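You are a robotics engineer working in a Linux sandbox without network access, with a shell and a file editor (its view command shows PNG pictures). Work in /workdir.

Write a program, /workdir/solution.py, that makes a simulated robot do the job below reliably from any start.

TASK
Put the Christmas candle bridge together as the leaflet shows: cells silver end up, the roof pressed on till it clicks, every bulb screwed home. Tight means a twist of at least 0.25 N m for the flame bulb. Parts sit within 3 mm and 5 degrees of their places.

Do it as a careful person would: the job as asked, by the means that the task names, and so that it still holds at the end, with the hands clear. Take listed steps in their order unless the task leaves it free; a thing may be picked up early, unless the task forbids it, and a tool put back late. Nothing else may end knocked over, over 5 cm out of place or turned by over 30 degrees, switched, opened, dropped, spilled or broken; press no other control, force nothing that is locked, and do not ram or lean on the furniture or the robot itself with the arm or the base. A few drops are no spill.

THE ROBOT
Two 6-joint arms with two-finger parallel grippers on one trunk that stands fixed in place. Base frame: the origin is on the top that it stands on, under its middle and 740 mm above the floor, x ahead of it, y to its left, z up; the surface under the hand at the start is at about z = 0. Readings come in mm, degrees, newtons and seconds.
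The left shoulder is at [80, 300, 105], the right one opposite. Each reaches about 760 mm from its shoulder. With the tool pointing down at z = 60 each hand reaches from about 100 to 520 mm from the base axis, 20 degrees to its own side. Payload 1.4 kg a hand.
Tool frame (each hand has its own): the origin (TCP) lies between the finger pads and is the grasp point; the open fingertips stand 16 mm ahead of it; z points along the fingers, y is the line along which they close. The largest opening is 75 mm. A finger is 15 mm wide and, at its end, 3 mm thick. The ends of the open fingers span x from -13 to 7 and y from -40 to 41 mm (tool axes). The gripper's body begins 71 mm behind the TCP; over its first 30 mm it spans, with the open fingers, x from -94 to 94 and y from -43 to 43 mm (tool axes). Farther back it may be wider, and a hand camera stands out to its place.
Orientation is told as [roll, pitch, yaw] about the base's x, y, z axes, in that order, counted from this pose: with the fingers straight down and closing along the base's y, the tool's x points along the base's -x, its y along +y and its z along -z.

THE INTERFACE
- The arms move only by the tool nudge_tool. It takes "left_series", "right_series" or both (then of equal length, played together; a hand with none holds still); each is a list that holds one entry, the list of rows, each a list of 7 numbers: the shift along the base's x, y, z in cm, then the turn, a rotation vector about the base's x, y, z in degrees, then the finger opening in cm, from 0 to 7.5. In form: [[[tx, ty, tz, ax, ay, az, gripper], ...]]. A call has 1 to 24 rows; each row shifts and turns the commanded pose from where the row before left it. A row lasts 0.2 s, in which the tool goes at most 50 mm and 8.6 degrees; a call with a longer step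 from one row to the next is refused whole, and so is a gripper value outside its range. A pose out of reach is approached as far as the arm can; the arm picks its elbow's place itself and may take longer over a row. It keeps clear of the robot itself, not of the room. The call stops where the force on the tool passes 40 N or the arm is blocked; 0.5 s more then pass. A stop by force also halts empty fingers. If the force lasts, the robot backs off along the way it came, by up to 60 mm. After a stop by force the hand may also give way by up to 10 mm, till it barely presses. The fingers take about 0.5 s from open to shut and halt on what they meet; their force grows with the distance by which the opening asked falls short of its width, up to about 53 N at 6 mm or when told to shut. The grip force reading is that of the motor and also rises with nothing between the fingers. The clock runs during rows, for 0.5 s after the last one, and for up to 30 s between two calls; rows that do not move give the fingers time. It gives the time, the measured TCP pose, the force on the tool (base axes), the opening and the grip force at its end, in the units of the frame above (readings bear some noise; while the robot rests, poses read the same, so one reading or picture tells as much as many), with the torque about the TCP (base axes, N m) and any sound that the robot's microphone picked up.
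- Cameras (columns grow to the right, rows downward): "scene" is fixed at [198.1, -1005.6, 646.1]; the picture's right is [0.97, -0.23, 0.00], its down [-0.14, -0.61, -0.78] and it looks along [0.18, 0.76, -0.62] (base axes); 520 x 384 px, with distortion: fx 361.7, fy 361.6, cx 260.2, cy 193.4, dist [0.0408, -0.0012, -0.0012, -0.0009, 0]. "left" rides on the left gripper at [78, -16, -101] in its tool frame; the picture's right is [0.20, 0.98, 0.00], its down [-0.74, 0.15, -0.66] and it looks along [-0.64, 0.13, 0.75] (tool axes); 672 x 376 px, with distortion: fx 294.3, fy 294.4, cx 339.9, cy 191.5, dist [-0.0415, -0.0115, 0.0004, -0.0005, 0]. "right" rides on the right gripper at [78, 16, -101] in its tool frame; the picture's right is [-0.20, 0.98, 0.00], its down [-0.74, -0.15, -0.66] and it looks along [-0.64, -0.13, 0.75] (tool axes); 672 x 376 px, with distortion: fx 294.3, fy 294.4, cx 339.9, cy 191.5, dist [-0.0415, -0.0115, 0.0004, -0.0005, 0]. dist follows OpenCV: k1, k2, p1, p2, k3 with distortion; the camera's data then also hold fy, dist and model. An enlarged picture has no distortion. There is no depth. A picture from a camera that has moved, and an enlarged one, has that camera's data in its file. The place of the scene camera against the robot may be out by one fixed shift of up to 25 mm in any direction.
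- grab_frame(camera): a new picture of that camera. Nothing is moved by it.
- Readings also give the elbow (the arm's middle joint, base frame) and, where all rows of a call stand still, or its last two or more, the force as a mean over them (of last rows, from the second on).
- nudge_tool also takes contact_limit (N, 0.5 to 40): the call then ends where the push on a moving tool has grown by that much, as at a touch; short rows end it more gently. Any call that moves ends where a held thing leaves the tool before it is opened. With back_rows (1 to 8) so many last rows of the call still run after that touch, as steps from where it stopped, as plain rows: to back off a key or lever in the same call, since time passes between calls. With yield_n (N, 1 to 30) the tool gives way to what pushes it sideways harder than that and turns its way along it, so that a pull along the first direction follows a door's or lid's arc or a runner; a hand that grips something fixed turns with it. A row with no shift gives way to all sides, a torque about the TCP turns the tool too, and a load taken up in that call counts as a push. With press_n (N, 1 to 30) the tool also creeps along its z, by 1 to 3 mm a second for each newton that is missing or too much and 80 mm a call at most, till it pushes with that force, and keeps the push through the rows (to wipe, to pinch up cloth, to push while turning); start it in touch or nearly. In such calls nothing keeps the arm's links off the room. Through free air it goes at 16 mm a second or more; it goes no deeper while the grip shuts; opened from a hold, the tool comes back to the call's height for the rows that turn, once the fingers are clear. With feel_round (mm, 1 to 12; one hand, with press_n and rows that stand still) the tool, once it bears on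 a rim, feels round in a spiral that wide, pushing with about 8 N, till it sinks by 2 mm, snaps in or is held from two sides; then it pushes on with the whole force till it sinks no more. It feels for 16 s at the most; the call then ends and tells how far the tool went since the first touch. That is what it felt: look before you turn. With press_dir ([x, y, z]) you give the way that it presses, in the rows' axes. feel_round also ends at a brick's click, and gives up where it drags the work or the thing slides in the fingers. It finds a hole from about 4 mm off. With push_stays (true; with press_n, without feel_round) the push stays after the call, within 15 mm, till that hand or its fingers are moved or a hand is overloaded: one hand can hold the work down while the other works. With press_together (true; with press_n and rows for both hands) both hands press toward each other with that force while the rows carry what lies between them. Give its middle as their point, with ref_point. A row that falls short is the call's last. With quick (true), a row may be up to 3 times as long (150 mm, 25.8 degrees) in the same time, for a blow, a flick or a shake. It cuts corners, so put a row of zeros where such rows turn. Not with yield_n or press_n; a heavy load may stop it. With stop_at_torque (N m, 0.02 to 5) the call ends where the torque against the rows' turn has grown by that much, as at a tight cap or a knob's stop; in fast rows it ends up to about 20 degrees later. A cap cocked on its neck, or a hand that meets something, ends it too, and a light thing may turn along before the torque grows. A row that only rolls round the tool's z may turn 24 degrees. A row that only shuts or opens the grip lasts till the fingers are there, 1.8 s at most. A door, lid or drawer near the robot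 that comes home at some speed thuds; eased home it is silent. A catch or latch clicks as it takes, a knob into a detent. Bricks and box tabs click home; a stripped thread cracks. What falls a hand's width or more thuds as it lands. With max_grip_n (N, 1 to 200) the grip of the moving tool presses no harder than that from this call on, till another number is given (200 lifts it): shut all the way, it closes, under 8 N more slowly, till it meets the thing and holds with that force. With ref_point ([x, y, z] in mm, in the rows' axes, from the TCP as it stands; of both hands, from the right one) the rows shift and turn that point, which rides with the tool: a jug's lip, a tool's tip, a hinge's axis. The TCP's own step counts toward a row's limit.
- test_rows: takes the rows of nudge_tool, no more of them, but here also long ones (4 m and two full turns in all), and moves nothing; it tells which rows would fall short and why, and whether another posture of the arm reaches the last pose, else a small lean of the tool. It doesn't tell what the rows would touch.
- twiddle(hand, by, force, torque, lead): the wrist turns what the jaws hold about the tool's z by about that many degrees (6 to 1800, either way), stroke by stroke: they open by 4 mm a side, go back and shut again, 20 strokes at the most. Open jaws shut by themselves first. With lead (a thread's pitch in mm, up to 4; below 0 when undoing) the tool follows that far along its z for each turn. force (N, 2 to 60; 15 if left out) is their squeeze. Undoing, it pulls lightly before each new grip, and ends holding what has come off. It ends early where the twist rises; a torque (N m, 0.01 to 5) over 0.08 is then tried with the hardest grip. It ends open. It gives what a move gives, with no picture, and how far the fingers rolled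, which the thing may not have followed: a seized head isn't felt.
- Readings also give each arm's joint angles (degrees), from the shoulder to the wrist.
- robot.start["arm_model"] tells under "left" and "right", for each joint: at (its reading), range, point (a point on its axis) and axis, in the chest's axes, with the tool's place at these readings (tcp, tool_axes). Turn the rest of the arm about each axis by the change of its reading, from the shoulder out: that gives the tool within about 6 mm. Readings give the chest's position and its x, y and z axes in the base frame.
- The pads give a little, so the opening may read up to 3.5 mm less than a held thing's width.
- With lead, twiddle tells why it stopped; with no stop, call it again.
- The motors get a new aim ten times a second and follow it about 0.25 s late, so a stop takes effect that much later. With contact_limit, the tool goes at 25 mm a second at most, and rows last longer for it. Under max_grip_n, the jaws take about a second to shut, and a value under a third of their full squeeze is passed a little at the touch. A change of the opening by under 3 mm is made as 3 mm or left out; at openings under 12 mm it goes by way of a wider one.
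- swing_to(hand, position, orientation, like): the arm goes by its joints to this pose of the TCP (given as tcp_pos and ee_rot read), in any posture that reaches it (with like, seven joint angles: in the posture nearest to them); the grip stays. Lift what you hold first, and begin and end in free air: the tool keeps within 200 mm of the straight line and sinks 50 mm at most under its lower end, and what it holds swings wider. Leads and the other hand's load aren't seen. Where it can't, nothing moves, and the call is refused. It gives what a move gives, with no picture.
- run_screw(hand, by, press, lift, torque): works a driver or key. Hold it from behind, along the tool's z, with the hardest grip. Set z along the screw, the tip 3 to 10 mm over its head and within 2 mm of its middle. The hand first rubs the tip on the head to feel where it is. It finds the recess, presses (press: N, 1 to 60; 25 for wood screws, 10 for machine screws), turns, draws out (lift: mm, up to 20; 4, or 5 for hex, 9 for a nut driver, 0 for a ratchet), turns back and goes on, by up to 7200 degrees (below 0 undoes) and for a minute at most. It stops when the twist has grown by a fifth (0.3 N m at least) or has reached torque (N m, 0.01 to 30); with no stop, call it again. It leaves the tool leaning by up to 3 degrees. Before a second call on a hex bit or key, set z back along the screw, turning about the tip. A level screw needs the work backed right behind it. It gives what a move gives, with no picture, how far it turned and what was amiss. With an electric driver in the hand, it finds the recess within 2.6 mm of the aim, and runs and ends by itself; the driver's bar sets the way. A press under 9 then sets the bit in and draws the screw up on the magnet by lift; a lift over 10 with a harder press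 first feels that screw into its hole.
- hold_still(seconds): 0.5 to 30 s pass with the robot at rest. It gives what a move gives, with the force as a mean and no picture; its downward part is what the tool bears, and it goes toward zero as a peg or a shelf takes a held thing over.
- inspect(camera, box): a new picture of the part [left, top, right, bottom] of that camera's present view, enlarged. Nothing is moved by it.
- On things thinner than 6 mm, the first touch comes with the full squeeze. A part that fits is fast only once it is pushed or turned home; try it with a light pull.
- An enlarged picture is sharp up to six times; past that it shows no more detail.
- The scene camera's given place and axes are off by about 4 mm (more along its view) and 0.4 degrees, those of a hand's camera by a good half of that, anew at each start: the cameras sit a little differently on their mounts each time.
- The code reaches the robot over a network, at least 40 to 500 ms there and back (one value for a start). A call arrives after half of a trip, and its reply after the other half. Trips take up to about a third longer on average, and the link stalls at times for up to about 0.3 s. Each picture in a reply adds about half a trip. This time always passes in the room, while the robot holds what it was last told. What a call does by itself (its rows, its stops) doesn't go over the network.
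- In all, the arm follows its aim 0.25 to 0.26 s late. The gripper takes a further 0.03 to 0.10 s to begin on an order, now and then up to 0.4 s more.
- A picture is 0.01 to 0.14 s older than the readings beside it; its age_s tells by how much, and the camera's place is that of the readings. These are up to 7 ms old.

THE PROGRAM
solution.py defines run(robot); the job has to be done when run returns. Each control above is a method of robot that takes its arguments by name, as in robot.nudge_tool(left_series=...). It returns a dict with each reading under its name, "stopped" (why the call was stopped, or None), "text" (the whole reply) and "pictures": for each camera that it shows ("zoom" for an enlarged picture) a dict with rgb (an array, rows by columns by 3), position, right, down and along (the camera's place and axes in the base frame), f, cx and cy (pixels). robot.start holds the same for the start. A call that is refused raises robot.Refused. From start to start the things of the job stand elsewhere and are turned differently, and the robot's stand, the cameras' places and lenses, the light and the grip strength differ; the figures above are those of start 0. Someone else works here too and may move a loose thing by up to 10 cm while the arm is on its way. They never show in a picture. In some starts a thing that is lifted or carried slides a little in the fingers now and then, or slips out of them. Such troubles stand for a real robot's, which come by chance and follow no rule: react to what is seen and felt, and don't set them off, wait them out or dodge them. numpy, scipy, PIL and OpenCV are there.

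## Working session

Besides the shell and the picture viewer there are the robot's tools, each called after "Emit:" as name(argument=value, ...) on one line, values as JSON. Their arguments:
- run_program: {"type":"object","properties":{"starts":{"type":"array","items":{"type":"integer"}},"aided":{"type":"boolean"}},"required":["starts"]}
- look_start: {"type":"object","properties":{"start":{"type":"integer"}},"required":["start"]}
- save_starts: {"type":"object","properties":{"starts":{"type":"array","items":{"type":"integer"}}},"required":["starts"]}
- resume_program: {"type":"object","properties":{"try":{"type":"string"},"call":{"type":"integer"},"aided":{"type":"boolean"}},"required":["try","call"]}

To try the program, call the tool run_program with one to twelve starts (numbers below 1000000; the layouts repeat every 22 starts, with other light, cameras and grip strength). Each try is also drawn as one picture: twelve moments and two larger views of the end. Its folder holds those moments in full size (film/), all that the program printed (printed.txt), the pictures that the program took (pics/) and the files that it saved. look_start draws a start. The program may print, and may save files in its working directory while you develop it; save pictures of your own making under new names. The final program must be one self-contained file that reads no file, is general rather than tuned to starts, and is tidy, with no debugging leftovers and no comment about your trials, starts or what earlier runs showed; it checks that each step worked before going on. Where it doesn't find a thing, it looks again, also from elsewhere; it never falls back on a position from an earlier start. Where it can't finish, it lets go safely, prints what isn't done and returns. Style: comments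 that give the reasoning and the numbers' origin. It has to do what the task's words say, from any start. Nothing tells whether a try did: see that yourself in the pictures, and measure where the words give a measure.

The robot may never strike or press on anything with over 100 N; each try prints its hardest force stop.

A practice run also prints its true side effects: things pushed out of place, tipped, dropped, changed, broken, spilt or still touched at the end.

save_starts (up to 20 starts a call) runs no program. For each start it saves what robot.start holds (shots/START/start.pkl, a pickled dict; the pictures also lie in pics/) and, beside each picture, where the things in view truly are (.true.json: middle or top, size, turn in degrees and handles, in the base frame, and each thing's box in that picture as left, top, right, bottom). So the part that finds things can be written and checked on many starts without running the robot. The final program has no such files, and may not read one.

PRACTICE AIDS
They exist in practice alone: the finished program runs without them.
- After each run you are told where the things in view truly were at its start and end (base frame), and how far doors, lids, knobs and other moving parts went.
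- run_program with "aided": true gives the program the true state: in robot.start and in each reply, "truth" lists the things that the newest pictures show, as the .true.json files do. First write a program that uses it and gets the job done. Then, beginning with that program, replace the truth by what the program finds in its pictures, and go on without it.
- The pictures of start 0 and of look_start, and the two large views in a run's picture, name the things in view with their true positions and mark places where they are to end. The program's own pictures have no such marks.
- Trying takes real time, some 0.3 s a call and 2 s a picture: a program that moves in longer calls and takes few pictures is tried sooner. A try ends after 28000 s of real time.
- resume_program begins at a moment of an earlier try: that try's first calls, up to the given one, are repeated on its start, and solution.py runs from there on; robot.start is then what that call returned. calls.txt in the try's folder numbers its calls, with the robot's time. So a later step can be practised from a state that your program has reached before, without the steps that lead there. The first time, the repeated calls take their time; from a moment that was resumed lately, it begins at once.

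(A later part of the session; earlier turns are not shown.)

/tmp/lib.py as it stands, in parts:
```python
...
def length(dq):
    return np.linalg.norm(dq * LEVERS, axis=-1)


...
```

```bash
cd /workdir && cat src/j_hand.py src/k_fit.py
```

```text
# ---------------------------------------------------------------- taking a part and putting it down

def in_axes(cov, R):
    """The covariance of a pose, told in axes in which its present axes are R."""
    B = np.kron(np.eye(2), R)
    return B @ cov @ B.T


def sliding(thing, shift, turn):
    """The covariance of a held part's pose after it has slid and turned between the pads by about so much."""
    arm = -thing.grip[:3, :3] @ thing.hold.point
    turns = np.array([EX * 0.3, EY, EZ * 0.3]) * turn * DEG
    if thing.kind is not ROOF:
        turns = turns - np.outer(turns @ thing.grip[:3, 2], thing.grip[:3, 2])
    steps = np.vstack([np.c_[np.diag([shift, 0.4 * shift, shift]), np.zeros((3, 3))], np.c_[cross(turns, arm), turns]])
    return steps.T @ steps + spread(0.01, 0.01)


class Handler(Planner):
    """Takes parts, watches them in the hand, and lets them go."""

    def straight(self, hand, *goals):
        """Move the tool along straight lines through these poses."""
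        Q = np.vstack([hand.line(a, b) for a, b in zip((hand.tool(), *goals), goals)])
        if hand.leeway(Q).min() < min(hand.leeway(hand.q), 0):
            raise Trouble("the way is out of reach")
        self.parked.discard(hand)
        stop = hand.follow(Q, 30)
        if stop:
            raise Trouble(f"the {hand.hand} hand was stopped: {stop}")

    def lift(self, hand, height=RISE):
        """Go straight up by this much, or as far as the joints allow."""
        Q = hand.line(hand.tool(), shifted(hand.tool(), height * EZ), 3)
        Q = Q[np.cumprod(hand.leeway(Q) > min(hand.leeway(hand.q), 0.7 * DEG)) > 0]
        if len(Q):
            hand.follow(Q, 30)

    def close_up(self, hand, thing):
        return self.enlarged(hand, apply(self.where(thing), thing.kind.centre), thing.kind.radius + 6)

    def peer(self, hand, thing):
        """Look closely at a loose thing. True if it is there."""
        return bool(self.track(hand, self.close_up(hand, thing), thing))

    def holds(self, hand, hold):
        """Whether the fingers stand as far apart as on a part; the pads give by up to 3.5 mm."""
        return -5 < hand.reading("finger_gap") - hold.width < 3

    def without_bridge(self, pic):
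        """The picture with the edges of the bridge and its parts struck out, lest a held part's edges be fitted to them."""
        view = copy.copy(pic)
        view.covered = pic.covered.copy()
        radius = max(2, round(0.6 * pic.scale(pic.T[:3, 3] + 150 * pic.T[:3, 2])))
        for thing in [self.bridge, *self.placed()]:
            for u, v in edge_points(pic, thing.kind.on_bridge, self.where(thing), self.others(pic, thing), radius)[1]:
                cv2.circle(view.covered, (round(u), round(v)), radius, 1, -1)
        return view

    def watch(self, hand, pic):
        """Fit the part in the hand; it is taken to have slid only if the picture bears that out clearly. True if it was found."""
        thing, tool, pic = hand.load, hand.tool(), self.without_bridge(pic)
        best = None
        for k, (shift, turn) in enumerate(((0.15, 0.4), (2.5, 6), (6, 16))):
            if k < 2 or best[0].share < 0.8:
                S = in_axes(thing.grip_doubt + sliding(thing, shift, turn), tool[:3, :3])
                fit = self.fit(pic, thing, S)
                if best is None or fit.share > best[0].share + 0.08 and fit.hits > best[0].hits + 5:
                    best = fit, S
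        fit, S = best
        if fit.hits < 12 or fit.share < 0.55:
            return False
        thing.grip = inv(tool) @ fit.T
        thing.grip_doubt = in_axes(np.linalg.inv(np.linalg.inv(S) + fit.info), tool[:3, :3].T)
        return True

    def check_load(self, hand):
        if hand.reading("finger_gap") < 3:
            raise Trouble(f"the {hand.load.kind.name} has left the fingers")

    def take(self, hand, thing, hold, part, tool):
        """Pick a thing up; `part` and `tool` are the poses, in its axes, that it and the tool have once the fingers are shut."""
        self.use(hand)
        skew = angle(part[:3, 2] * np.sign(part[2, 2]), EZ) if thing.kind is not ROOF else abs(yaw_of(part))
        hand.opening = min(hold.width + 12 + 25 * skew, 75)
        before = thing.T
        self.go(hand, hand.solve(shifted(before @ tool, RISE * EZ)))
        seen = thing in self.look(hand)
        if thing not in self.things or not (self.peer(hand, thing) or seen) or norm(gap(before, thing.T)[:3]) > 8:
            raise Trouble(f"the {thing.kind.name} is not where it was")
        above, around = (shifted(thing.T @ tool, z * EZ) for z in (RISE, 1))
        if not self.room(hand, [thing]).clearance(hand.line(above, around), hand.balls()).min() > -0.3:
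            raise Trouble(f"the way down to the {thing.kind.name} is not free")
        self.straight(hand, above, around)
        self.peer(hand, thing)
        hand.settle(thing.T @ tool, 1.2)
        hand.set_opening(0, hold.force)
        if not self.holds(hand, hold):
            self.belief.loosen(thing, 0.02 * first_doubt(thing.kind, thing.T))
            raise Trouble(f"the fingers did not close on the {thing.kind.name}")
        grip = inv(hand.tool()) @ thing.T @ part
        # The pads bring the part to their middle and turn it until it lies along them.
        point = apply(grip, hold.point)
        if hold.liked is not None:
            line = grip[:3, :3] @ (inv(part) @ tool)[:3, 1] if thing.kind is ROOF else EY - grip[:3, 2] * grip[1, 2]
            grip = turned(grip, rotvec(turn_between(unit(line), EY)), point)
        self.belief.remove(thing)
        thing.holder, thing.hold, thing.grip, hand.load = hand, hold, shifted(grip, -point[1] * EY), thing
        thing.grip_doubt = sliding(thing, 1.0, 3)
        self.lift(hand)
        self.check_load(hand)
        if not self.watch(hand, self.close_up(hand, thing)):
            raise Trouble(f"the {thing.kind.name} does not sit in the fingers as it should")

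    def set_free(self, thing, T, shift, turn):
        """The thing is loose again, at about T."""
        if thing.holder:
            thing.holder.load = None
        thing.T, thing.holder, thing.place, thing.misses = T, None, None, 0
        self.belief.add(thing, spread(shift, (turn, turn, turn if thing.kind is ROOF else 0.01), T[:3, :3]))

    def lay(self, hand, tool):
        """Put the part down on the table, where the tool has about this pose."""
        thing = hand.load
        self.go(hand, hand.solve(shifted(tool, RISE * EZ)))
        self.check_load(hand)
        self.look(hand)
        margin = 4 if self.watch(hand, self.close_up(hand, thing)) else 20
        balls = thing.kind.balls_at(tool @ thing.grip)
        if self.room(hand).distances(balls[None, :, :3], balls[:, 3]).min() < 5:
            raise Trouble("the spot is no longer free")
        self.straight(hand, shifted(tool, (margin - lowest(thing.kind, tool @ thing.grip)) * EZ))
        hand.press(3, 4 if margin == 4 else 24)
        hand.set_opening(min(hand.reading("finger_gap") + 11, 75))
        self.set_free(thing, self.where(thing), 2.5, 4)
        self.lift(hand)
        self.look(hand)

    def put_aside(self, hand):
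        """Put the part down on any free spot: in one of its rests if the hand can do that, else tilted as it is."""
        thing = hand.load
        T = self.where(thing)
        poses = self.free_poses(thing.kind, [rest for rest, _ in thing.kind.rests] + [shifted(T, -lowest(thing.kind, T) * EZ)])
        tilted = np.min([np.abs(poses[:, 2, 2] - rest[2, 2]) for rest, _ in thing.kind.rests], 0) > 1e-6
        far = np.linalg.norm(poses[:, :3, 3] - T[:3, 3], axis=1) / 300
        cost, tools = self.laying(hand, thing.hold, (poses, far + 8 * tilted), inv(thing.grip)[None])
        self.lay(hand, tools[np.unravel_index(cost.argmin(), cost.shape)])


# ---------------------------------------------------------------- fitting a part to the bridge

class Fitter(Handler):
    """Parts have 0.7 mm of play and a move scatters by half of that, so each is lined up by sight and set down softly."""
    HOVER = 3.5

    def __init__(self, robot):
        super().__init__(robot)
        self.parts = {}  # for each goal, the thing that has been left on or in its seat

    def offset(self, hand, goal):
        """The held part's pose in the axes of its place."""
        return inv(self.bridge.T @ goal.place) @ self.where(hand.load)

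    def engaged(self, hand, goal):
        """Whether the held part is some way onto or into its seat."""
        x, y, z = self.offset(hand, goal)[:3, 3]
        return math.hypot(x, y) < 5 and z < goal.depth - 2.8

    def jolt(self):
        """The bridge stands loose, so a touch may have moved it a little."""
        self.belief.loosen(self.bridge, spread((0.7, 0.7, 0), (0, 0, 0.2)))

    def view(self, hand, X, size):
        """An enlarged picture round the points X, fitted to the bridge, so that the arm's errors drop out of what it shows."""
        for again in (False, True):
            pic = self.enlarged(hand, X, size)
            H, S = self.belief.seen_from(hand, self.bridge)
            fit = self.fit(pic, self.bridge, S)
            if fit.hits >= 25 and fit.share >= 0.55:
                self.belief.absorb(H, S, gap(self.bridge.T, fit.T), fit.info)
                pic.T = hand.eye()
                break
            if not again:
                self.belief.loosen(self.bridge, spread((4, 4, 0), (0, 0, 1)))
                if self.bridge not in self.look(hand):
                    raise Trouble("the bridge is not where it was")
        return pic

    def sight(self, hand, goal):
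        """Measure the held part and its seat in one picture. True if the part was found."""
        thing = hand.load
        self.check_load(hand)
        X = [apply(self.bridge.T @ goal.place, goal.depth * EZ), apply(self.where(thing), thing.kind.centre)]
        return self.watch(hand, self.view(hand, X, thing.kind.radius + 2))

    def approach(self, hand, goal):
        """Bring the part over its seat; if it has slid in the fingers on the way, the hand takes another posture."""
        thing = hand.load
        for _ in range(3):
            grip = thing.grip
            cost, tools = self.fitting(hand, thing.hold, goal, inv(grip)[None])
            if not cost.min() < 40:
                break
            self.go(hand, hand.solve(shifted(tools[0, cost[0].argmin()], goal.rise * EZ)))
            self.check_load(hand)
            bridge = self.bridge.T
            self.look(hand)
            if not self.sight(hand, goal):
                break
            slid, pushed = gap(grip, thing.grip), gap(bridge, self.bridge.T)
            if norm(slid[:3]) < 3 and norm(slid[3:]) < 4 * DEG and norm(pushed[:3]) < 8:
                return
        raise Trouble(f"the {thing.kind.name} cannot be fitted as it is held")

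    def line_up(self, hand, goal, bias):
        """Bring the part just above its seat: upright, and so that the shoulder's turn lands it within half a millimetre.

        It is taken to be `bias` away from where it looks to be. Returns its pose."""
        for k in range(9):
            T = shifted(self.where(hand.load), bias)
            mouth = self.bridge.T @ goal.place @ pose(goal.depth * EZ)
            period = math.pi if goal.kind is ROOF else 1e-6
            mouth = mouth @ pose(R=rot(EZ * period * round(yaw_of(inv(mouth) @ T) / period)))
            height = T[2, 3] - mouth[2, 3]
            landing, hover = gap(hand.swing(T, -height)[1], mouth), hand.swing(mouth, self.HOVER)[1]
            upright = norm(landing[3:]) < (1.8 + 0.3 * k) * DEG
            if k == 8 or upright and norm(landing[:2]) < 0.45 + 0.05 * k and 0.5 < height < 2 * self.HOVER:
                return T
            if not upright or norm(gap(T, hover)[:3]) > 10:
                self.straight(hand, hover @ inv(T) @ hand.tool())
            else:
                hand.shift(T[:3, 3], gap(T, hover)[:3])
            self.sight(hand, goal)

    def lower(self, hand, goal, T):
        """Swing the part down from its pose T until it is 4 mm past the seat's mouth, or the hand feels it stand on something."""
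        free = hand.reading("ft_force")[2]
        for drop in (T[2, 3] - apply(self.bridge.T @ goal.place, goal.depth * EZ)[2] + 2.5, 2.5, 2.5):
            hand.turn_joints(hand.swing(T, -drop)[0])
            if self.offset(hand, goal)[2, 3] < goal.depth - 4 or hand.reading("ft_force")[2] > max(free, 0) + 4:
                break
        self.jolt()
        self.sight(hand, goal)

    def thread(self, hand, goal):
        """Bring the held part to its seat, and a few millimetres onto or into it."""
        thing, farther = hand.load, 0.0
        self.approach(hand, goal)
        for k in range(8):
            ray = unit(self.where(thing)[:3, 3] - hand.eye()[:3, 3])
            self.lower(hand, goal, self.line_up(hand, goal, farther * ray + self.rng.normal(size=3) * (0.4, 0.4, 0) * (k > 2)))
            if self.engaged(hand, goal):
                return
            # It stands on the rim, so its height is known, and with that how far along the camera's ray it is.
            height = self.offset(hand, goal)[2, 3] - goal.depth
            farther = np.clip(0.6 * height / -ray[2], -2, 2)
            hand.turn_joints(hand.swing(self.where(thing), 3 + 1.5 * self.HOVER)[0])
            self.sight(hand, goal)
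        raise Trouble(f"the {thing.kind.name} does not go in")

    def push_home(self, hand, goal):
        """Push ever harder, up to what the firmest push fit takes, until the part is down or, for the roof, has clicked."""
        for force in (8, 8, 14) + (20, 25, 30) * (goal.kind in (CELL, ROOF)):
            if force > 10:
                hand.set_opening(0, 2.2 * force)
            left = self.offset(hand, goal)[2, 3]
            hand.press(force, int(np.clip(3.5 * left / force + 4, 4, 24)))
            self.jolt()
            self.sight(hand, goal)
            if "snap" in hand.heard if goal.kind is ROOF else self.offset(hand, goal)[2, 3] < 1.8:
                break
        if force > 10:
            hand.press(2)  # or the hand would sink as it opens

    def examine(self, hand, goal, heights):
        """Look for a part on or in the seat, near these heights over its place. Returns its pose in the place's axes, or None."""
        kind, seat = goal.kind, self.bridge.T @ goal.place
        pic = self.view(hand, apply(seat, kind.centre + np.outer([min(heights), max(heights)], EZ)), kind.radius + 14)
        things, self.things = self.things, [t for t in self.things if t is not self.parts[goal]]
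        found, best = None, 0.55
        for height in heights:
            trial = Thing(kind, self.bridge.T @ goal.place @ pose(height * EZ))
            fit = self.fit(pic, trial, spread((0.7, 0.7, 2.5), (3, 3, 1)), pieces=kind.on_bridge)
            if fit.hits >= 20 and fit.share > best and self.colours(pic, trial, fit.T)[0] > 0.5:
                found, best = inv(self.bridge.T @ goal.place) @ fit.T, fit.share + 0.1
        self.things = things
        return found

    def let_go(self, hand, goal):
        """Leave the part at its seat, and see how it sits there: in its place, a bulb ready to be turned, or still loose.

        Before it is given up as gone, it is sought all along the seat and from other sides."""
        thing, height = hand.load, np.clip(self.offset(hand, goal)[2, 3], 0, goal.depth)
        self.parts[goal], thing.place, thing.holder, hand.load = thing, shifted(goal.place, height * EZ), None, None
        heights, found = [height] if goal.kind is BULB or height < 3 else [0, height], None
        hand.set_opening(min(thing.hold.width + 8, 75))
        self.lift(hand)
        for k in range(4):
            with contextlib.suppress(Trouble):
                if k > 1:
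                    self.look_at(hand, apply(self.where(thing), goal.kind.centre))
                found = self.examine(hand, goal, np.arange(0, goal.depth + 3, 4.5) if k else heights)
            if found is not None:
                break
        if found is None:
            self.forget(self.parts.pop(goal))
        elif found[2, 3] < (6.5 if goal.kind is BULB else 2.6) and angle(found[:3, 2], EZ) < (10 if goal.kind is BULB else 5) * DEG:
            thing.place = shifted(goal.place, found[2, 3] * EZ * (goal.kind is BULB))
        else:
            self.set_free(thing, self.bridge.T @ goal.place @ found, 1.5, 2)

    def seated(self, goal):
        return goal in self.parts and self.parts[goal].place is not None

    def screw(self, goal):
        """Turn a bulb that stands in its socket until it is tight.

        The torque is limited by the grip: the pads slip on the glass at about 0.013 N m for each newton."""
        bulb, rise = self.parts[goal], 22.0
        hand, row, column, stroke = self.strokes(bulb, rise)

        def around(turn=0.0):
            T = self.where(bulb)
            return turned(SCREWING.tools(T)[row, column], -EZ * turn, T[:3, 3])

        def gauge():
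            self.jolt()
            found = self.examine(hand, goal, [(inv(goal.place) @ bulb.place)[2, 3]])
            if found is not None:
                bulb.place = shifted(goal.place, found[2, 3] * EZ)
            return (inv(goal.place) @ bulb.place)[2, 3]

        self.use(hand)
        hand.opening = 42
        self.go(hand, hand.solve(shifted(around(), rise * EZ)))
        self.look(hand)
        height = gauge()
        self.straight(hand, around())
        force, running, turned_by, parts = SCREWING.force, [0.05], 0.0, math.ceil(stroke / (50 * DEG))
        while turned_by < 5 * 2 * math.pi:
            hand.settle(around(), 1.4)
            hand.set_opening(0, force)
            if not self.holds(hand, SCREWING):
                raise Trouble("the fingers did not close on the bulb")
            axis, torques = apply(hand.tool() @ inv(SCREWING.grips[row]), 0 * EZ), []
            # The joints' friction is in the reading too; the free turns tell how much of it.
            while len(torques) < parts and sum(t > 0.15 for t in torques) < 2 and max(torques, default=0) <= 0.3:
                torques.append(hand.twist(axis, -stroke / parts, 3 if height > 1.5 else 8) - np.median(running))
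            running += [t + np.median(running) for t in torques if t < 0.15]
            turn = stroke * len(torques) / parts
            turned_by += turn
            hand.set_opening(SCREWING.width + 10)
            height = gauge()
            if max(torques) > 0.3:
                if height > 1.8:
                    raise Trouble("the bulb jams before it is home")
                hand.set_opening(42, rows=1)
                self.lift(hand)
                return
            force += 9 * (sum(t > 0.15 for t in torques) > 1)
            self.straight(hand, *(around(turn * s) for s in np.linspace(1, 0, 16)[1:]))
        raise Trouble("the bulb does not come tight")
```

```bash
cd /workdir && cat src/l_job.py src/z_run.txt; cat tmp/hooks.py tmp/main.py tmp/dbg.py b.sh; cat tmp/rec.py
```

```text
# ---------------------------------------------------------------- the job

class Job(Fitter):
    """Works through the goals. Whatever goes wrong, it frees its hands, looks at how things stand, and goes on from there."""

    def __init__(self, robot):
        super().__init__(robot)
        self.done, self.wanted = [], None

    def plan(self, goal):
        """What to take next and how: a part for this goal, or else one that lies on or close beside such a part."""
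        if not self.loose(goal.kind):
            self.wants = np.ones(len(self.grid))
            self.search()
        things = [t for t in self.loose(goal.kind) if t is self.parts.get(goal)] or self.loose(goal.kind)
        free = [t for t in things if not self.blockers(t)]
        if free:
            taking, stations = self.choose(free, goal)
            if taking[0] < np.inf:
                return taking[1:], stations

        def apart(other):
            return min(norm(apply(other.T, other.kind.centre) - apply(t.T, t.kind.centre)) for t in things)

        beside = sorted((t for kind in PARTS for t in self.loose(kind) if things and 0 < apart(t) < 80), key=apart)
        for other in [b for t in things for b in self.blockers(t)] + beside:
            if not self.blockers(other):
                taking, stations = self.choose([other], [g for g in GOALS if g.kind is other.kind][-1], at_once=False)
                if taking[0] < np.inf:
                    return taking[1:], stations
        raise Trouble(f"no {goal.kind.name} can be reached")

    def fetch(self, goal):
        """Take a part so that it can be fitted, by way of the table if need be. Returns the hand that holds it."""
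        for _ in range(8):
            (hand, thing, hold, part, tool), stations = self.plan(goal)
            self.wanted = thing
            self.take(hand, thing, hold, part, tool)
            self.parts.pop(goal, None)
            grips = inv(thing.grip)[None]
            at_once = self.fitting(hand, hold, goal, grips)[0].min() if thing.kind is goal.kind else np.inf
            if self.engaged(hand, goal) or stations is None and at_once < 10:
                return hand
            cost, tools = self.laying(hand, hold, stations or self.way_stations(goal), grips)
            if at_once < cost.min(initial=40):
                return hand
            if cost.min(initial=np.inf) < np.inf:
                self.lay(hand, tools[np.unravel_index(cost.argmin(), cost.shape)])
            else:
                self.put_aside(hand)
        raise Trouble(f"no good hold on a {goal.kind.name}")

    def attempt(self, goal):
        if not self.seated(goal):
            hand = self.fetch(goal)
            hand.heard = ""
            if not self.engaged(hand, goal):
                self.thread(hand, goal)
            if goal.kind is not BULB:
                self.push_home(hand, goal)
            self.let_go(hand, goal)
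            if not self.seated(goal):
                raise Trouble("it does not sit in its place")
        if goal.kind is BULB:
            self.wanted = self.parts[goal]
            self.screw(goal)

    def free(self, hand, goal):
        """Bring a hand up out of the work, and put down what it holds. A part that has left it may have fallen into its seat."""
        thing, opening = hand.load, hand.reading("finger_gap")
        if thing is None:
            if hand.opening == 0 and opening > 3:
                hand.set_opening(min(opening + 11, 75))
            self.lift(hand, RISE * (hand.tool()[2, 3] < 200))
            return
        x, y, z = self.offset(hand, goal)[:3, 3]
        at_seat = thing.kind is goal.kind and math.hypot(x, y) < 15
        if opening > 3:
            self.lift(hand, max(goal.rise - z, 10) if at_seat else RISE)
            self.put_aside(hand)
        elif at_seat:
            self.let_go(hand, goal)
        else:
            hand.load = None
            self.forget(thing)

    def recover(self, goal):
        """After a trouble. A part that has thwarted three tries is perhaps not what or where it seems, and is sought anew."""
        thing, self.wanted = self.wanted, None
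        if thing:
            thing.failures += 1
        for hand in [h for h in self.hands if h not in self.parked]:
            spot = hand.tool()[:3, 3]
            self.free(hand, goal)
            if thing and thing.failures >= 3 and thing.place is None and thing not in self.parts.values():
                self.forget(thing)
            self.search(spot, least=1)

    def achieve(self, goal):
        troubled = False
        for _ in range(12):
            try:
                if troubled:
                    self.recover(goal)
                self.attempt(goal)
                return True
            except (Trouble, self.robot.Refused) as why:
                print(f"{goal.name}: {why}")
                troubled = True
        return False

    def work(self):
        self.survey()
        for goal in GOALS:
            if not self.achieve(goal):
                break
            self.done.append(goal)

    def leave(self):
        """Put down whatever is held, and take the hands away."""
        for hand in self.hands:
            for _ in range(3):
                with contextlib.suppress(Trouble, self.robot.Refused):
                    if len(self.done) < len(GOALS) and self.grid is not None and hand not in self.parked:
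                        self.free(hand, GOALS[len(self.done)])
                    if hand.parking is not None:
                        self.park(hand)
                    break


def run(robot):
    job = Job(robot)
    try:
        job.work()
    except (Trouble, robot.Refused) as why:
        print(why)
    job.leave()
    left = [goal.name for goal in GOALS if goal not in job.done]
    print("Not done: " + ", ".join(left) if left else "The candle bridge is put together.")

# ---- development only: logging by wrapping; everything goes to dev.txt, important lines to the print
_log=open('dev.txt','w')
def say(c,*a): print(f'[{len(c.robot.log)+c.robot.first}]',*a,file=_log,flush=True)
def tell(c,*a): say(c,*a); print(*a)
def checkpoint(c):
    n=len(c.robot.log)+c.robot.first; dump_state(c,f'state{n}.pkl'); say(c,'checkpoint',n,'t',max(h.reply['t'] for h in c.hands),'cpu',round(time.process_time()))
def wrap_(cls,name,after=None,before=None):
    f=getattr(cls,name)
    def g(self,*a,**k):
        if before: before(self,*a,**k)
        r=f(self,*a,**k)
        if after: after(self,r,*a,**k)
        return r
    setattr(cls,name,g)
_C=[]
def extras(r): return {k:v for k,v in r.items() if not k.startswith(('left_','right_','chest','text','pictures','truth','stopped','arm_model')) and k!='t' and 'joints allow' not in k}
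def status(h): return f"F{f2(h.reading('ft_force'),1)} M{f2(h.reading('ft_torque'))} gap {h.reading('finger_gap')} gf {h.reading('finger_force')} {h.reply['stopped'] or ''} {extras(h.reply) or ''}"
def off_(c,hand,goal):
    M=c.offset(hand,goal); return f"{f2(M[:3,3]-goal.depth*EZ,1)} tilt {f2(np.degrees(M[:2,2]),1)}"
def lean_of(G): return round(math.degrees(math.atan2(-G[2,0],-G[2,2])))
def g6(a,b): return f2(gap(a,b)*[1,1,1,57.3,57.3,57.3],1)
def _enl(c,pic,*a,**k): c.pic=pic
wrap_(Crew,'enlarged',_enl)
def _fit(c,fit,pic,thing,*a,**k): c.__dict__.setdefault('fits',{})[thing.kind.name]=f'{fit.hits}/{fit.total}'
wrap_(Scene,'fit',_fit)
def _sight(c,r,hand,goal):
    say(c,'  sight',off_(c,hand,goal),c.fits[hand.load.kind.name],c.fits['bridge'],'' if r else 'NOT FOUND'); snapshot(c,c.pic,[hand.load,c.bridge],'sight')
wrap_(Fitter,'sight',_sight)
def _w0(c,hand,pic): c.g1=hand.load.grip
def _w(c,r,hand,pic):
    d=gap(c.g1,hand.load.grip)
    if norm(d[:3])>2.5 or norm(d[3:])>4*DEG: say(c,'  SLID',g6(c.g1,hand.load.grip))
wrap_(Handler,'watch',_w,_w0)
def _goal(c,hand,goal): c.goal=goal; say(c,'thread',goal.name,'lean',lean_of(inv(hand.load.grip)))
wrap_(Fitter,'thread',None,_goal)
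def _press(h,r,force,*k):
    c=_C[0]; say(c,'  press',force,k or '',round(r,1),off_(c,h,c.goal) if h.load and getattr(c,'goal',None) else '',status(h))
wrap_(Hand,'press',_press)
def _take0(c,hand,t,hold,P,G): c.goal=None; say(c,'take',t.kind.name,hand.hand,f2(t.T[:3,3],0),'tilt',round(angle(t.T[:3,2],EZ)/DEG),'lean',lean_of(inv(P)@G),'w',hold.width); c.g0=inv(G)@P
def _take(c,r,hand,t,*a): say(c,'  taken',g6(c.g0,t.grip),c.fits[t.kind.name],status(hand)); snapshot(c,c.pic,[t],'held')
wrap_(Handler,'take',_take,_take0)
wrap_(Handler,'lay',None,lambda c,h,T:(setattr(c,'goal',None),say(c,'lay',f2(T[:3,3],0))))
wrap_(Planner,'choose',lambda c,r,things,goal,**k:say(c,'choose',goal.name,len(things),'cost',round(r[0][0],1),'stations' if r[1] else ''))
wrap_(Planner,'strokes',lambda c,r,*a:say(c,'strokes',r[0].hand,'lean',5*r[1],'stroke',round(r[3]/DEG)))
wrap_(Hand,'twist',lambda h,r,X,turn,force:say(_C[0],'  twist',round(turn/DEG),force,status(h)))
def _peer(c,r,hand,t):
    if not r: say(c,'  peer failed',c.fits.get(t.kind.name)); snapshot(c,c.pic,[t],'peerfail')
wrap_(Handler,'peer',_peer)
def _ex(c,M,hand,goal,hs):
    say(c,'  examine',goal.name,c.fits.get(goal.kind.name),c.fits['bridge'],'NONE' if M is None else f'{f2(M[:3,3],1)} {f2(np.degrees(M[:2,2]),1)}','bridge',f2(gap(c.site,c.bridge.T)[[0,1,5]]*[1,1,57.3],1)); snapshot(c,c.pic,[c.parts[goal],c.bridge],'done')
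wrap_(Fitter,'examine',_ex)
def _stop(h,aims):
    if h.reply['stopped'] or extras(h.reply): say(_C[0],'  !!',h.hand,status(h)[:400])
wrap_(Hand,'note',None,_stop)
def _fol(h,r,Q,speed=45,still=2,**k):
    d=gap(h.forward(Q[-1]),h.forward(h.q))
    if still and (norm(d[:3])>4.5 or norm(d[3:])>2*DEG): say(_C[0],'  astray',f2(d*[1,1,1,57,57,57],1),status(h))
wrap_(Hand,'follow',_fol)
def _tj(h,r,dq):
    c=_C[0]
    if h.load and getattr(c,'goal',None) and not dq[2]: say(c,'  swing',off_(c,h,c.goal),status(h))
wrap_(Hand,'turn_joints',_tj)
def census(c): return ' '.join(f'{k.name}:{len(c.loose(k))}' for k in PARTS+HOLDERS)
wrap_(Crew,'search',lambda c,r,*a,**k:say(c,'searched',census(c)),lambda c,*a,**k:say(c,'search',a,k))
def _att(c,goal): say(c,'==',goal.name); checkpoint(c); c.robot.save()
wrap_(Job,'attempt',None,_att)
_ti=Trouble.__init__
def _tr(s,*a):
    _ti(s,*a)
    if _C: say(_C[0],'TROUBLE',*a,[f.name for f in traceback.extract_stack()[-6:-1] if f.name!='g'])
Trouble.__init__=_tr
_begin=begin
def begin(*a):
    c=_begin(*a); _C[:]=[c]; return c
_dump=dump_state
def dump_state(c,path): c.__dict__.pop('pic',None); _dump(c,path)

RESUME=None
def run(robot):
    c=begin(robot,Job,RESUME)
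    try:
        try:
            if c.grid is None: c.survey()
            for goal in GOALS[len(c.done):]:
                if not c.achieve(goal): break
                c.done.append(goal)
        except (Trouble, robot.Refused) as why: print(why)
        c.leave(); tell(c,'done',len(c.done),'t',max(h.reply['t'] for h in c.hands),'cpu',round(time.process_time()))
    except Exception: traceback.print_exc(); say(c,traceback.format_exc())
    c.robot.save()

# ---- development only
def _draw(c,pic,things,k=1.0):
    im=cv2.resize(cv2.cvtColor(pic.rgb.clip(0,255).astype(np.uint8),cv2.COLOR_RGB2BGR),None,fx=k,fy=k)
    for t in things:
        X,uv,n,o=edge_points(pic,t.kind.pieces,c.where(t),c.others(pic,t),8)
        for p in uv: cv2.circle(im,tuple(np.round(((p+.5)*k-.5)*8).astype(int).tolist()),10,(0,255,0) if t is not c.bridge else (255,255,0),-1,cv2.LINE_AA,shift=3)
    return im
def snapshot(c,pic,things,name):
    cv2.imwrite(f'd{len(c.robot.log)+c.robot.first:04d}_{name}.jpg',_draw(c,pic,things))
def f2(v,n=2): return np.round(np.asarray(v,float),n).tolist()
def say(c,*a): print(f'[{len(c.robot.log)+c.robot.first}]',*a)
def status(h): return f"F{f2(h.reading('ft_force'),1)} M{f2(h.reading('ft_torque'))} gap {h.reading('finger_gap')} gf {h.reading('finger_force')} stop {h.reply['stopped']} "+' '.join(f'{k}={v}' for k,v in h.reply.items() if 'sound' in k or 'heard' in k)
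def checkpoint(c):
    n=len(c.robot.log)+c.robot.first; dump_state(c,f'state{n}.pkl'); print('checkpoint',n)
def begin(robot,cls,resume=None):
    R=Recorder(robot); R.first=0
    if resume is None or robot.start['t']==0: c=cls(R)
    else:
        R.first=resume[1]; c=load_state(f'/workdir/runs/{resume[0]}/state{resume[1]}.pkl',R,cls)
    R.state=lambda:{h.hand:h.q for h in c.hands}
    return c
#!/bin/bash
cd /workdir; ./build.sh src/[a-z]_*.py tmp/rec.py tmp/dbg.py tmp/hooks.py "$@"

# ---- development only: records every call with its reply
import pickle, time, traceback
class Recorder:
    def __init__(s, robot): s.robot=robot; s.start=robot.start; s.Refused=robot.Refused; s.log=[]; s.truth={}; s.take(robot.start)
    def take(s,r):
        for t in r.get('truth',[]): s.truth[t['name'],tuple(t['centre'])]=t
    def __getattr__(s,name):
        def f(**k):
            r=getattr(s.robot,name)(**k); s.take(r); s.log.append((name,k,{**{a:b for a,b in r.items() if a!='truth'},'pictures':{c:{a:b for a,b in p.items() if a!='rgb'} for c,p in r.get('pictures',{}).items()}},s.state() if r.get('pictures') else None)); return r
        return f
    def state(s): return None
    def save(s,**k): pickle.dump(dict(**k,first=s.__dict__.get('first',0),start=s.start,log=s.log,truth=s.truth),open('log.pkl','wb'))
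class _P(pickle.Pickler):
    def persistent_id(s,o):
        if isinstance(o,Kind): return ('kind',o.name)
        if isinstance(o,Recorder) or type(o).__name__=='Dummy': return ('robot',)
        if isinstance(o,type) and globals().get(o.__name__) is o: return ('class',o.__name__)
        if 'Hold' in globals() and isinstance(o,Hold): return ('hold',)+[(k.name,i) for k in HOLDS for i,h in enumerate(HOLDS[k]) if h is o][0]
        if 'Goal' in globals() and isinstance(o,Goal): return ('goal',o.name)
def dump_state(c,path):
    album,c.album=c.album,[]; shots=c.__dict__.pop('shots',None); per,c.perches=c.perches,{h:p[:1500].astype(np.float32) for h,p in c.perches.items()}
    with open(path,'wb') as f: _P(f).dump(c)
    c.album=album; c.perches=per
    if shots: c.shots=shots
def load_state(path,robot,cls=None):
    kinds={k.name:k for k in PARTS+HOLDERS+(BRIDGE,LEAFLET)}
    class U(pickle.Unpickler):
        def persistent_load(s,p):
            return {'kind':lambda:kinds[p[1]],'robot':lambda:robot,'class':lambda:globals()[p[1]],'hold':lambda:HOLDS[kinds[p[1]]][p[2]],'goal':lambda:[g for g in GOALS if g.name==p[1]][0]}[p[0]]()
    c=U(open(path,'rb')).load()
    if cls: c.__class__=cls
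    c.perches={h:p.astype(float) for h,p in c.perches.items()}
    return c
```

```bash
cd /workdir && ls runs | tail -12; sed -i "s/'stopped','arm_model'))/'stopped','arm_model','stops so far'))/" tmp/hooks.py; cat > tmp/dv.sh <<'E'
#!/bin/bash
# dv.sh RUN from to : dev.txt between call numbers, without noise
awk -v a=${2:-0} -v b=${3:-99999} '{n=substr($1,2,length($1)-2)+0; if(n>=a&&n<=b) print}' /workdir/runs/$1/dev.txt | sed "s/{'stops so far[^}]*}//; s/, /,/g" | grep -v "!! .*gf [0-9.]*  *$" | grep -v checkpoint | cut -c1-${W:-170}
E
chmod +x tmp/dv.sh; grep -n "==\|TROUBLE" runs/025_start4/dev.txt | cut -c1-150
```

```text
023_start6
024_start0
024_start5
024_start6
025_start0
025_start11
025_start12
025_start2
025_start3
025_start4
025_start5
025_start9
3:[57] == cell 1
34:[102] == cell 2
51:[130] == the roof
76:[173] == dish 1
97:[203] == dish 5
113:[228] == dish 2
134:[264] == dish 4
139:[268] TROUBLE the dish is not where it was ['attempt', 'fetch', 'take']
142:[275] == dish 4
146:[285] TROUBLE the right hand does not get to its place ['attempt', 'fetch', 'take', 'settle']
149:[288] == dish 4
178:[336] == dish 3
219:[414] == sleeve 1
233:[435] == sleeve 5
259:[476] == sleeve 2
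289:[519] == sleeve 4
306:[546] == sleeve 3
334:[595] == bulb 1
341:[610] TROUBLE the bridge is not where it was ['thread', 'line_up', 'sight', 'view']
345:[617] TROUBLE the right hand was stopped: stopped in row 3 (right hand): the force on the tool passed its limit at 48 N (the readings are from aft
359:[630] == bulb 1
475:[724] TROUBLE the right hand does not get to its place ['achieve', 'attempt', 'screw', 'settle']
483:[732] == bulb 1
501:[744] TROUBLE the right hand does not get to its place ['achieve', 'attempt', 'screw', 'settle']
506:[747] == bulb 1
524:[759] TROUBLE the right hand does not get to its place ['achieve', 'attempt', 'screw', 'settle']
529:[762] == bulb 1
557:[782] TROUBLE the right hand does not get to its place ['achieve', 'attempt', 'screw', 'settle']
563:[786] == bulb 1
577:[796] == bulb 5
592:[812] TROUBLE the bridge is not where it was ['thread', 'approach', 'sight', 'view']
605:[824] == bulb 5
618:[838] TROUBLE the bridge is not where it was ['thread', 'approach', 'sight', 'view']
636:[858] == bulb 5
806:[991] TROUBLE the right hand does not get to its place ['achieve', 'attempt', 'screw', 'settle']
811:[994] == bulb 5
828:[1005] TROUBLE the right hand does not get to its place ['achieve', 'attempt', 'screw', 'settle']
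833:[1008] == bulb 5
850:[1019] TROUBLE the right hand does not get to its place ['achieve', 'attempt', 'screw', 'settle']
855:[1022] == bulb 5
872:[1034] == bulb 2
998:[1133] TROUBLE the right hand does not get to its place ['achieve', 'attempt', 'screw', 'settle']
1003:[1136] == bulb 2
1034:[1158] == bulb 4
1075:[1200] TROUBLE the bridge is not where it was ['thread', 'lower', 'sight', 'view']
1088:[1211] == bulb 4
1217:[1308] == bulb 3
1252:[1346] TROUBLE the bridge is not where it was ['thread', 'line_up', 'sight', 'view']
1264:[1357] == bulb 3
1278:[1372] TROUBLE the bridge is not where it was ['thread', 'approach', 'sight', 'view']
1292:[1384] == bulb 3
1399:[1463] TROUBLE the right hand does not get to its place ['achieve', 'attempt', 'screw', 'settle']
1404:[1466] == bulb 3
1430:[1484] TROUBLE the right hand does not get to its place ['achieve', 'attempt', 'screw', 'settle']
1433:[1485] TROUBLE no free way ['recover', 'search', 'look_from', 'go']
1435:[1486] == bulb 3
```

```bash
cd /workdir && W=135 tmp/dv.sh 025_start4 630 796; cat runs/025_start4/printed.txt | tail -3 | cut -c1-300
```

```text
[630] searched cell:0 roof:0 dish:0 sleeve:0 bulb:5 bulb strip:1 peg strip:1 cell block:1
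[630] == bulb 1
[630] choose bulb 1 5 cost 3.1 stations
[630] take bulb right [161.0,-630.0,11.0] tilt 90 lean -55 w 20.6
[641]   taken [0.2,0.1,-1.2,-0.4,-0.6,0.1] 49/49 F[0.4,-1.4,-1.0] M[-0.02,-0.02,0.0] gap 19.6 gf 15.9  
[641] lay [218.0,-75.0,19.0]
[646]   press 3 (4,) 3.7  F[-1.5,2.4,6.6] M[0.0,0.06,-0.02] gap 19.6 gf 15.8  
[649] choose bulb 1 5 cost 0.1 
[649] take bulb right [242.0,-91.0,10.0] tilt 90 lean 60 w 20.6
[658]   taken [-0.0,-0.0,-2.3,-0.1,0.1,-0.1] 69/69 F[0.5,2.6,-1.4] M[0.03,-0.02,0.0] gap 20.0 gf 16.6  
[658] thread bulb 1 lean 60
[662]   sight [0.1,0.2,25.1] tilt [-0.2,-0.1] 40/40 63/74 
[664]   sight [1.3,0.5,4.1] tilt [-0.6,-0.1] 50/52 53/57 
[666]   sight [0.8,0.5,1.5] tilt [-0.6,-0.3] 53/55 51/58 
[668]   sight [-0.3,0.1,2.5] tilt [-1.1,-0.2] 48/53 54/59 
[669]   swing [1.0,-0.6,-0.5] tilt [-0.7,-0.4] F[-2.1,2.0,-1.1] M[0.03,-0.04,-0.01] gap 20.0 gf 15.5  
[670]   swing [0.5,-0.6,-2.2] tilt [-0.5,-0.6] F[-1.0,1.4,1.3] M[0.03,0.06,-0.05] gap 20.0 gf 15.5  
[671]   swing [0.4,0.0,-5.0] tilt [-0.1,-0.9] F[-1.3,-0.2,1.1] M[-0.12,-0.02,-0.03] gap 20.0 gf 16.2  
[672]   sight [1.1,0.7,-4.7] tilt [-0.4,-0.6] 59/59 33/38 
[675]   examine bulb 1 108/116 52/60 [-0.1,0.2,4.4] [-1.3,-0.4] bridge [-3.3,-0.7,-0.7]
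[675] strokes right lean 20 stroke 130
[678]   examine bulb 1 101/103 97/117 [-0.6,0.3,3.9] [0.7,0.3] bridge [-3.3,-0.0,0.0]
[681]   twist -43 3 F[-0.8,-0.8,1.8] M[0.22,0.05,0.04] gap 19.6 gf 26.2  
[682]   twist -43 3 F[-3.2,0.2,8.4] M[0.06,0.06,0.06] gap 19.6 gf 26.4  
[683]   twist -43 3 F[-0.8,-0.5,7.0] M[0.03,-0.03,0.09] gap 19.6 gf 26.5  
[685]   examine bulb 1 95/108 87/95 [0.1,0.3,3.1] [-0.3,-2.0] bridge [-3.7,-0.1,-0.1]
[686]   astray [-0.3,0.7,-6.1,-0.0,0.1,-0.0] F[-3.9,1.6,-1.4] M[-0.01,0.02,-0.04] gap 30.4 gf 0.1  
[690]   twist -43 3 F[2.5,-1.9,5.3] M[-0.02,0.09,0.05] gap 20.0 gf 21.2  
[691]   twist -43 3 F[-3.2,1.2,6.1] M[0.1,0.04,0.08] gap 20.0 gf 21.0  
[692]   twist -43 3 F[-3.6,-0.7,5.5] M[0.12,-0.1,0.05] gap 20.0 gf 20.8  
[694]   examine bulb 1 103/109 81/93 [0.4,0.4,2.3] [-0.4,-2.1] bridge [-4.1,-0.3,-0.0]
[695]   astray [1.3,0.9,-7.2,0.0,-0.3,0.2] F[-3.4,2.0,-1.5] M[-0.04,-0.04,-0.02] gap 30.8 gf 0.0  
[701]   twist -43 3 F[0.5,-0.5,0.9] M[-0.03,-0.08,0.03] gap 20.0 gf 20.7  
[702]   twist -43 3 F[-3.5,0.8,8.0] M[0.07,0.07,0.09] gap 20.0 gf 20.9  
[703]   twist -43 3 F[-3.8,0.1,4.3] M[0.02,0.0,0.03] gap 20.0 gf 21.2  
[705]   examine bulb 1 99/109 87/95 [0.4,0.4,1.9] [-0.4,-2.4] bridge [-4.4,0.0,-0.0]
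[706]   astray [-0.1,0.5,-5.1,0.1,-0.2,0.1] F[-2.2,1.7,-1.7] M[-0.01,-0.01,0.01] gap 30.8 gf 0.0  
[710]   twist -43 3 F[1.8,-1.7,4.3] M[0.1,0.05,0.04] gap 20.0 gf 20.9  
[711]   twist -43 3 F[-1.4,0.4,8.6] M[0.11,0.03,0.07] gap 20.0 gf 20.9  
[712]   twist -43 3 F[-4.1,-0.7,4.6] M[0.1,0.01,0.06] gap 20.0 gf 21.1  
[714]   examine bulb 1 98/109 88/91 [0.4,0.5,1.2] [-0.4,-2.5] bridge [-4.3,0.3,0.1]
[715]   astray [-0.5,0.4,-7.1,-0.3,-0.0,-0.1] F[-2.5,1.3,-1.2] M[-0.01,0.01,-0.02] gap 30.8 gf 0.2  
[719]   twist -43 8 F[-2.7,1.0,5.2] M[-0.03,0.0,0.05] gap 20.0 gf 21.0  
[720]   twist -43 8 F[-4.0,1.1,8.5] M[-0.06,0.04,0.01] gap 20.0 gf 21.2  
[721]   twist -43 8 F[0.2,0.2,11.4] M[0.08,0.02,0.01] gap 20.0 gf 20.7  
[723]   examine bulb 1 100/110 81/82 [0.3,0.3,0.6] [-0.3,-2.1] bridge [-4.5,0.4,0.1]
[724]   astray [0.9,1.1,-9.6,-0.0,-0.2,0.0] F[-2.8,2.2,-1.2] M[-0.04,-0.01,-0.04] gap 30.8 gf 0.1  
[724] TROUBLE the right hand does not get to its place ['achieve','attempt','screw','settle']
[725] search (array([ 397.79054154,-444.93743546, 119.60752643]),) {'least': 1}
[732] searched cell:0 roof:0 dish:0 sleeve:0 bulb:4 bulb strip:1 peg strip:1 cell block:1
[732] == bulb 1
[732] strokes right lean 20 stroke 120
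[736]   examine bulb 1 103/104 86/99 [-0.4,0.3,0.8] [0.7,0.3] bridge [-3.8,0.0,-0.1]
[739]   twist -40 8 F[0.6,-2.1,9.1] M[0.05,0.07,0.07] gap 19.6 gf 21.5  
[740]   twist -40 8 F[-0.1,0.1,13.7] M[0.07,0.05,0.05] gap 19.6 gf 20.6  
[741]   twist -40 8 F[-3.4,0.8,9.5] M[0.0,0.08,0.08] gap 19.6 gf 21.2  
[743]   examine bulb 1 104/108 82/85 [-0.1,0.4,0.2] [0.2,-2.8] bridge [-4.0,0.2,-0.0]
[744]   astray [0.7,-0.9,-10.2,-0.1,-0.1,-0.0] F[-3.9,0.8,-2.5] M[-0.03,-0.02,-0.02] gap 30.4 gf 0.1  
[744] TROUBLE the right hand does not get to its place ['achieve','attempt','screw','settle']
[745] search (array([ 397.77219032,-447.14659577, 118.59480768]),) {'least': 1}
[747] searched cell:0 roof:0 dish:0 sleeve:0 bulb:4 bulb strip:1 peg strip:1 cell block:1
[747] == bulb 1
[747] strokes right lean 15 stroke 130
[750]   examine bulb 1 98/99 93/110 [-0.4,0.1,-0.2] [1.1,0.4] bridge [-4.1,-0.5,-0.0]
[754]   twist -43 8 F[0.8,-0.2,10.8] M[0.07,0.03,0.06] gap 20.0 gf 21.0  
[755]   twist -43 8 F[-3.7,0.9,8.2] M[0.03,-0.02,0.06] gap 20.0 gf 21.5  
[756]   twist -43 8 F[-2.9,-1.0,11.8] M[0.07,0.06,0.24] gap 20.0 gf 21.0  
[758]   examine bulb 1 94/106 91/93 [0.2,0.2,-0.6] [-0.2,-1.7] bridge [-3.9,0.1,-0.0]
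[759]   astray [-1.0,0.4,-9.8,-0.0,0.3,-0.1] F[-3.1,1.4,-2.1] M[-0.04,-0.01,-0.04] gap 30.8 gf 0.1  
[759] TROUBLE the right hand does not get to its place ['achieve','attempt','screw','settle']
[760] search (array([ 396.87822489,-445.41322611, 118.47394468]),) {'least': 1}
[762] searched cell:0 roof:0 dish:0 sleeve:0 bulb:4 bulb strip:1 peg strip:1 cell block:1
[762] == bulb 1
[762] strokes right lean 10 stroke 150
[765]   examine bulb 1 95/95 72/75 [-0.3,-0.2,-1.3] [0.8,0.3] bridge [-3.6,0.4,0.0]
[768]   twist -50 8 F[1.4,-2.2,14.4] M[0.11,0.09,0.24] gap 19.6 gf 21.2  
[769]   twist -50 8 F[-3.2,0.8,6.1] M[0.06,-0.05,0.24] gap 20.0 gf 22.2  
[771]   examine bulb 1 98/99 45/47 [-0.4,0.2,-1.0] [1.3,-2.1] bridge [-3.6,0.8,0.1]
[772]   astray [0.6,0.5,-8.1,0.2,0.1,-0.1] F[-2.3,1.1,-0.5] M[-0.07,0.0,-0.02] gap 30.8 gf 0.0  
[778]   twist -50 8 F[-0.9,0.0,10.0] M[0.16,0.02,0.27] gap 19.6 gf 29.6  
[779]   twist -50 8 F[-0.7,-1.6,13.8] M[0.12,-0.13,0.27] gap 20.0 gf 29.6  
[781]   examine bulb 1 84/85 43/44 [-0.3,-0.0,-1.1] [1.3,-1.9] bridge [-3.9,0.9,-0.0]
[782]   astray [0.4,1.1,-10.1,-0.0,0.3,-0.0] F[-2.5,1.3,-1.9] M[-0.01,-0.03,-0.05] gap 30.8 gf 0.1  
[782] TROUBLE the right hand does not get to its place ['achieve','attempt','screw','settle']
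[783] search (array([ 398.98548923,-443.64971373, 117.76920333]),) {'least': 1}
[786] searched cell:0 roof:0 dish:0 sleeve:0 bulb:4 bulb strip:1 peg strip:1 cell block:1
[786] == bulb 1
[786] strokes right lean 25 stroke 130
[789]   examine bulb 1 107/107 77/90 [-0.5,0.2,-1.0] [1.7,0.9] bridge [-3.9,-0.2,-0.1]
[792]   twist -43 8 F[-0.4,-0.2,8.8] M[0.02,0.06,0.37] gap 19.6 gf 26.3  
[794]   examine bulb 1 105/108 58/75 [-0.5,0.3,-0.5] [1.4,-0.2] bridge [-3.8,-0.3,-0.1]
[796]   astray [1.1,0.0,-6.5,-0.1,0.0,-0.0] F[-2.9,0.8,-2.6] M[0.0,-0.06,0.04] gap 41.6 gf 0.0  
[796] == bulb 5
[796] choose bulb 5 4 cost 4.1 
[796] take bulb left [187.0,56.0,12.0] tilt 91 lean 80 w 20.6
bulb 3: the right hand does not get to its place
bulb 3: the right hand does not get to its place
done 18 t 2399.5 cpu 104
```

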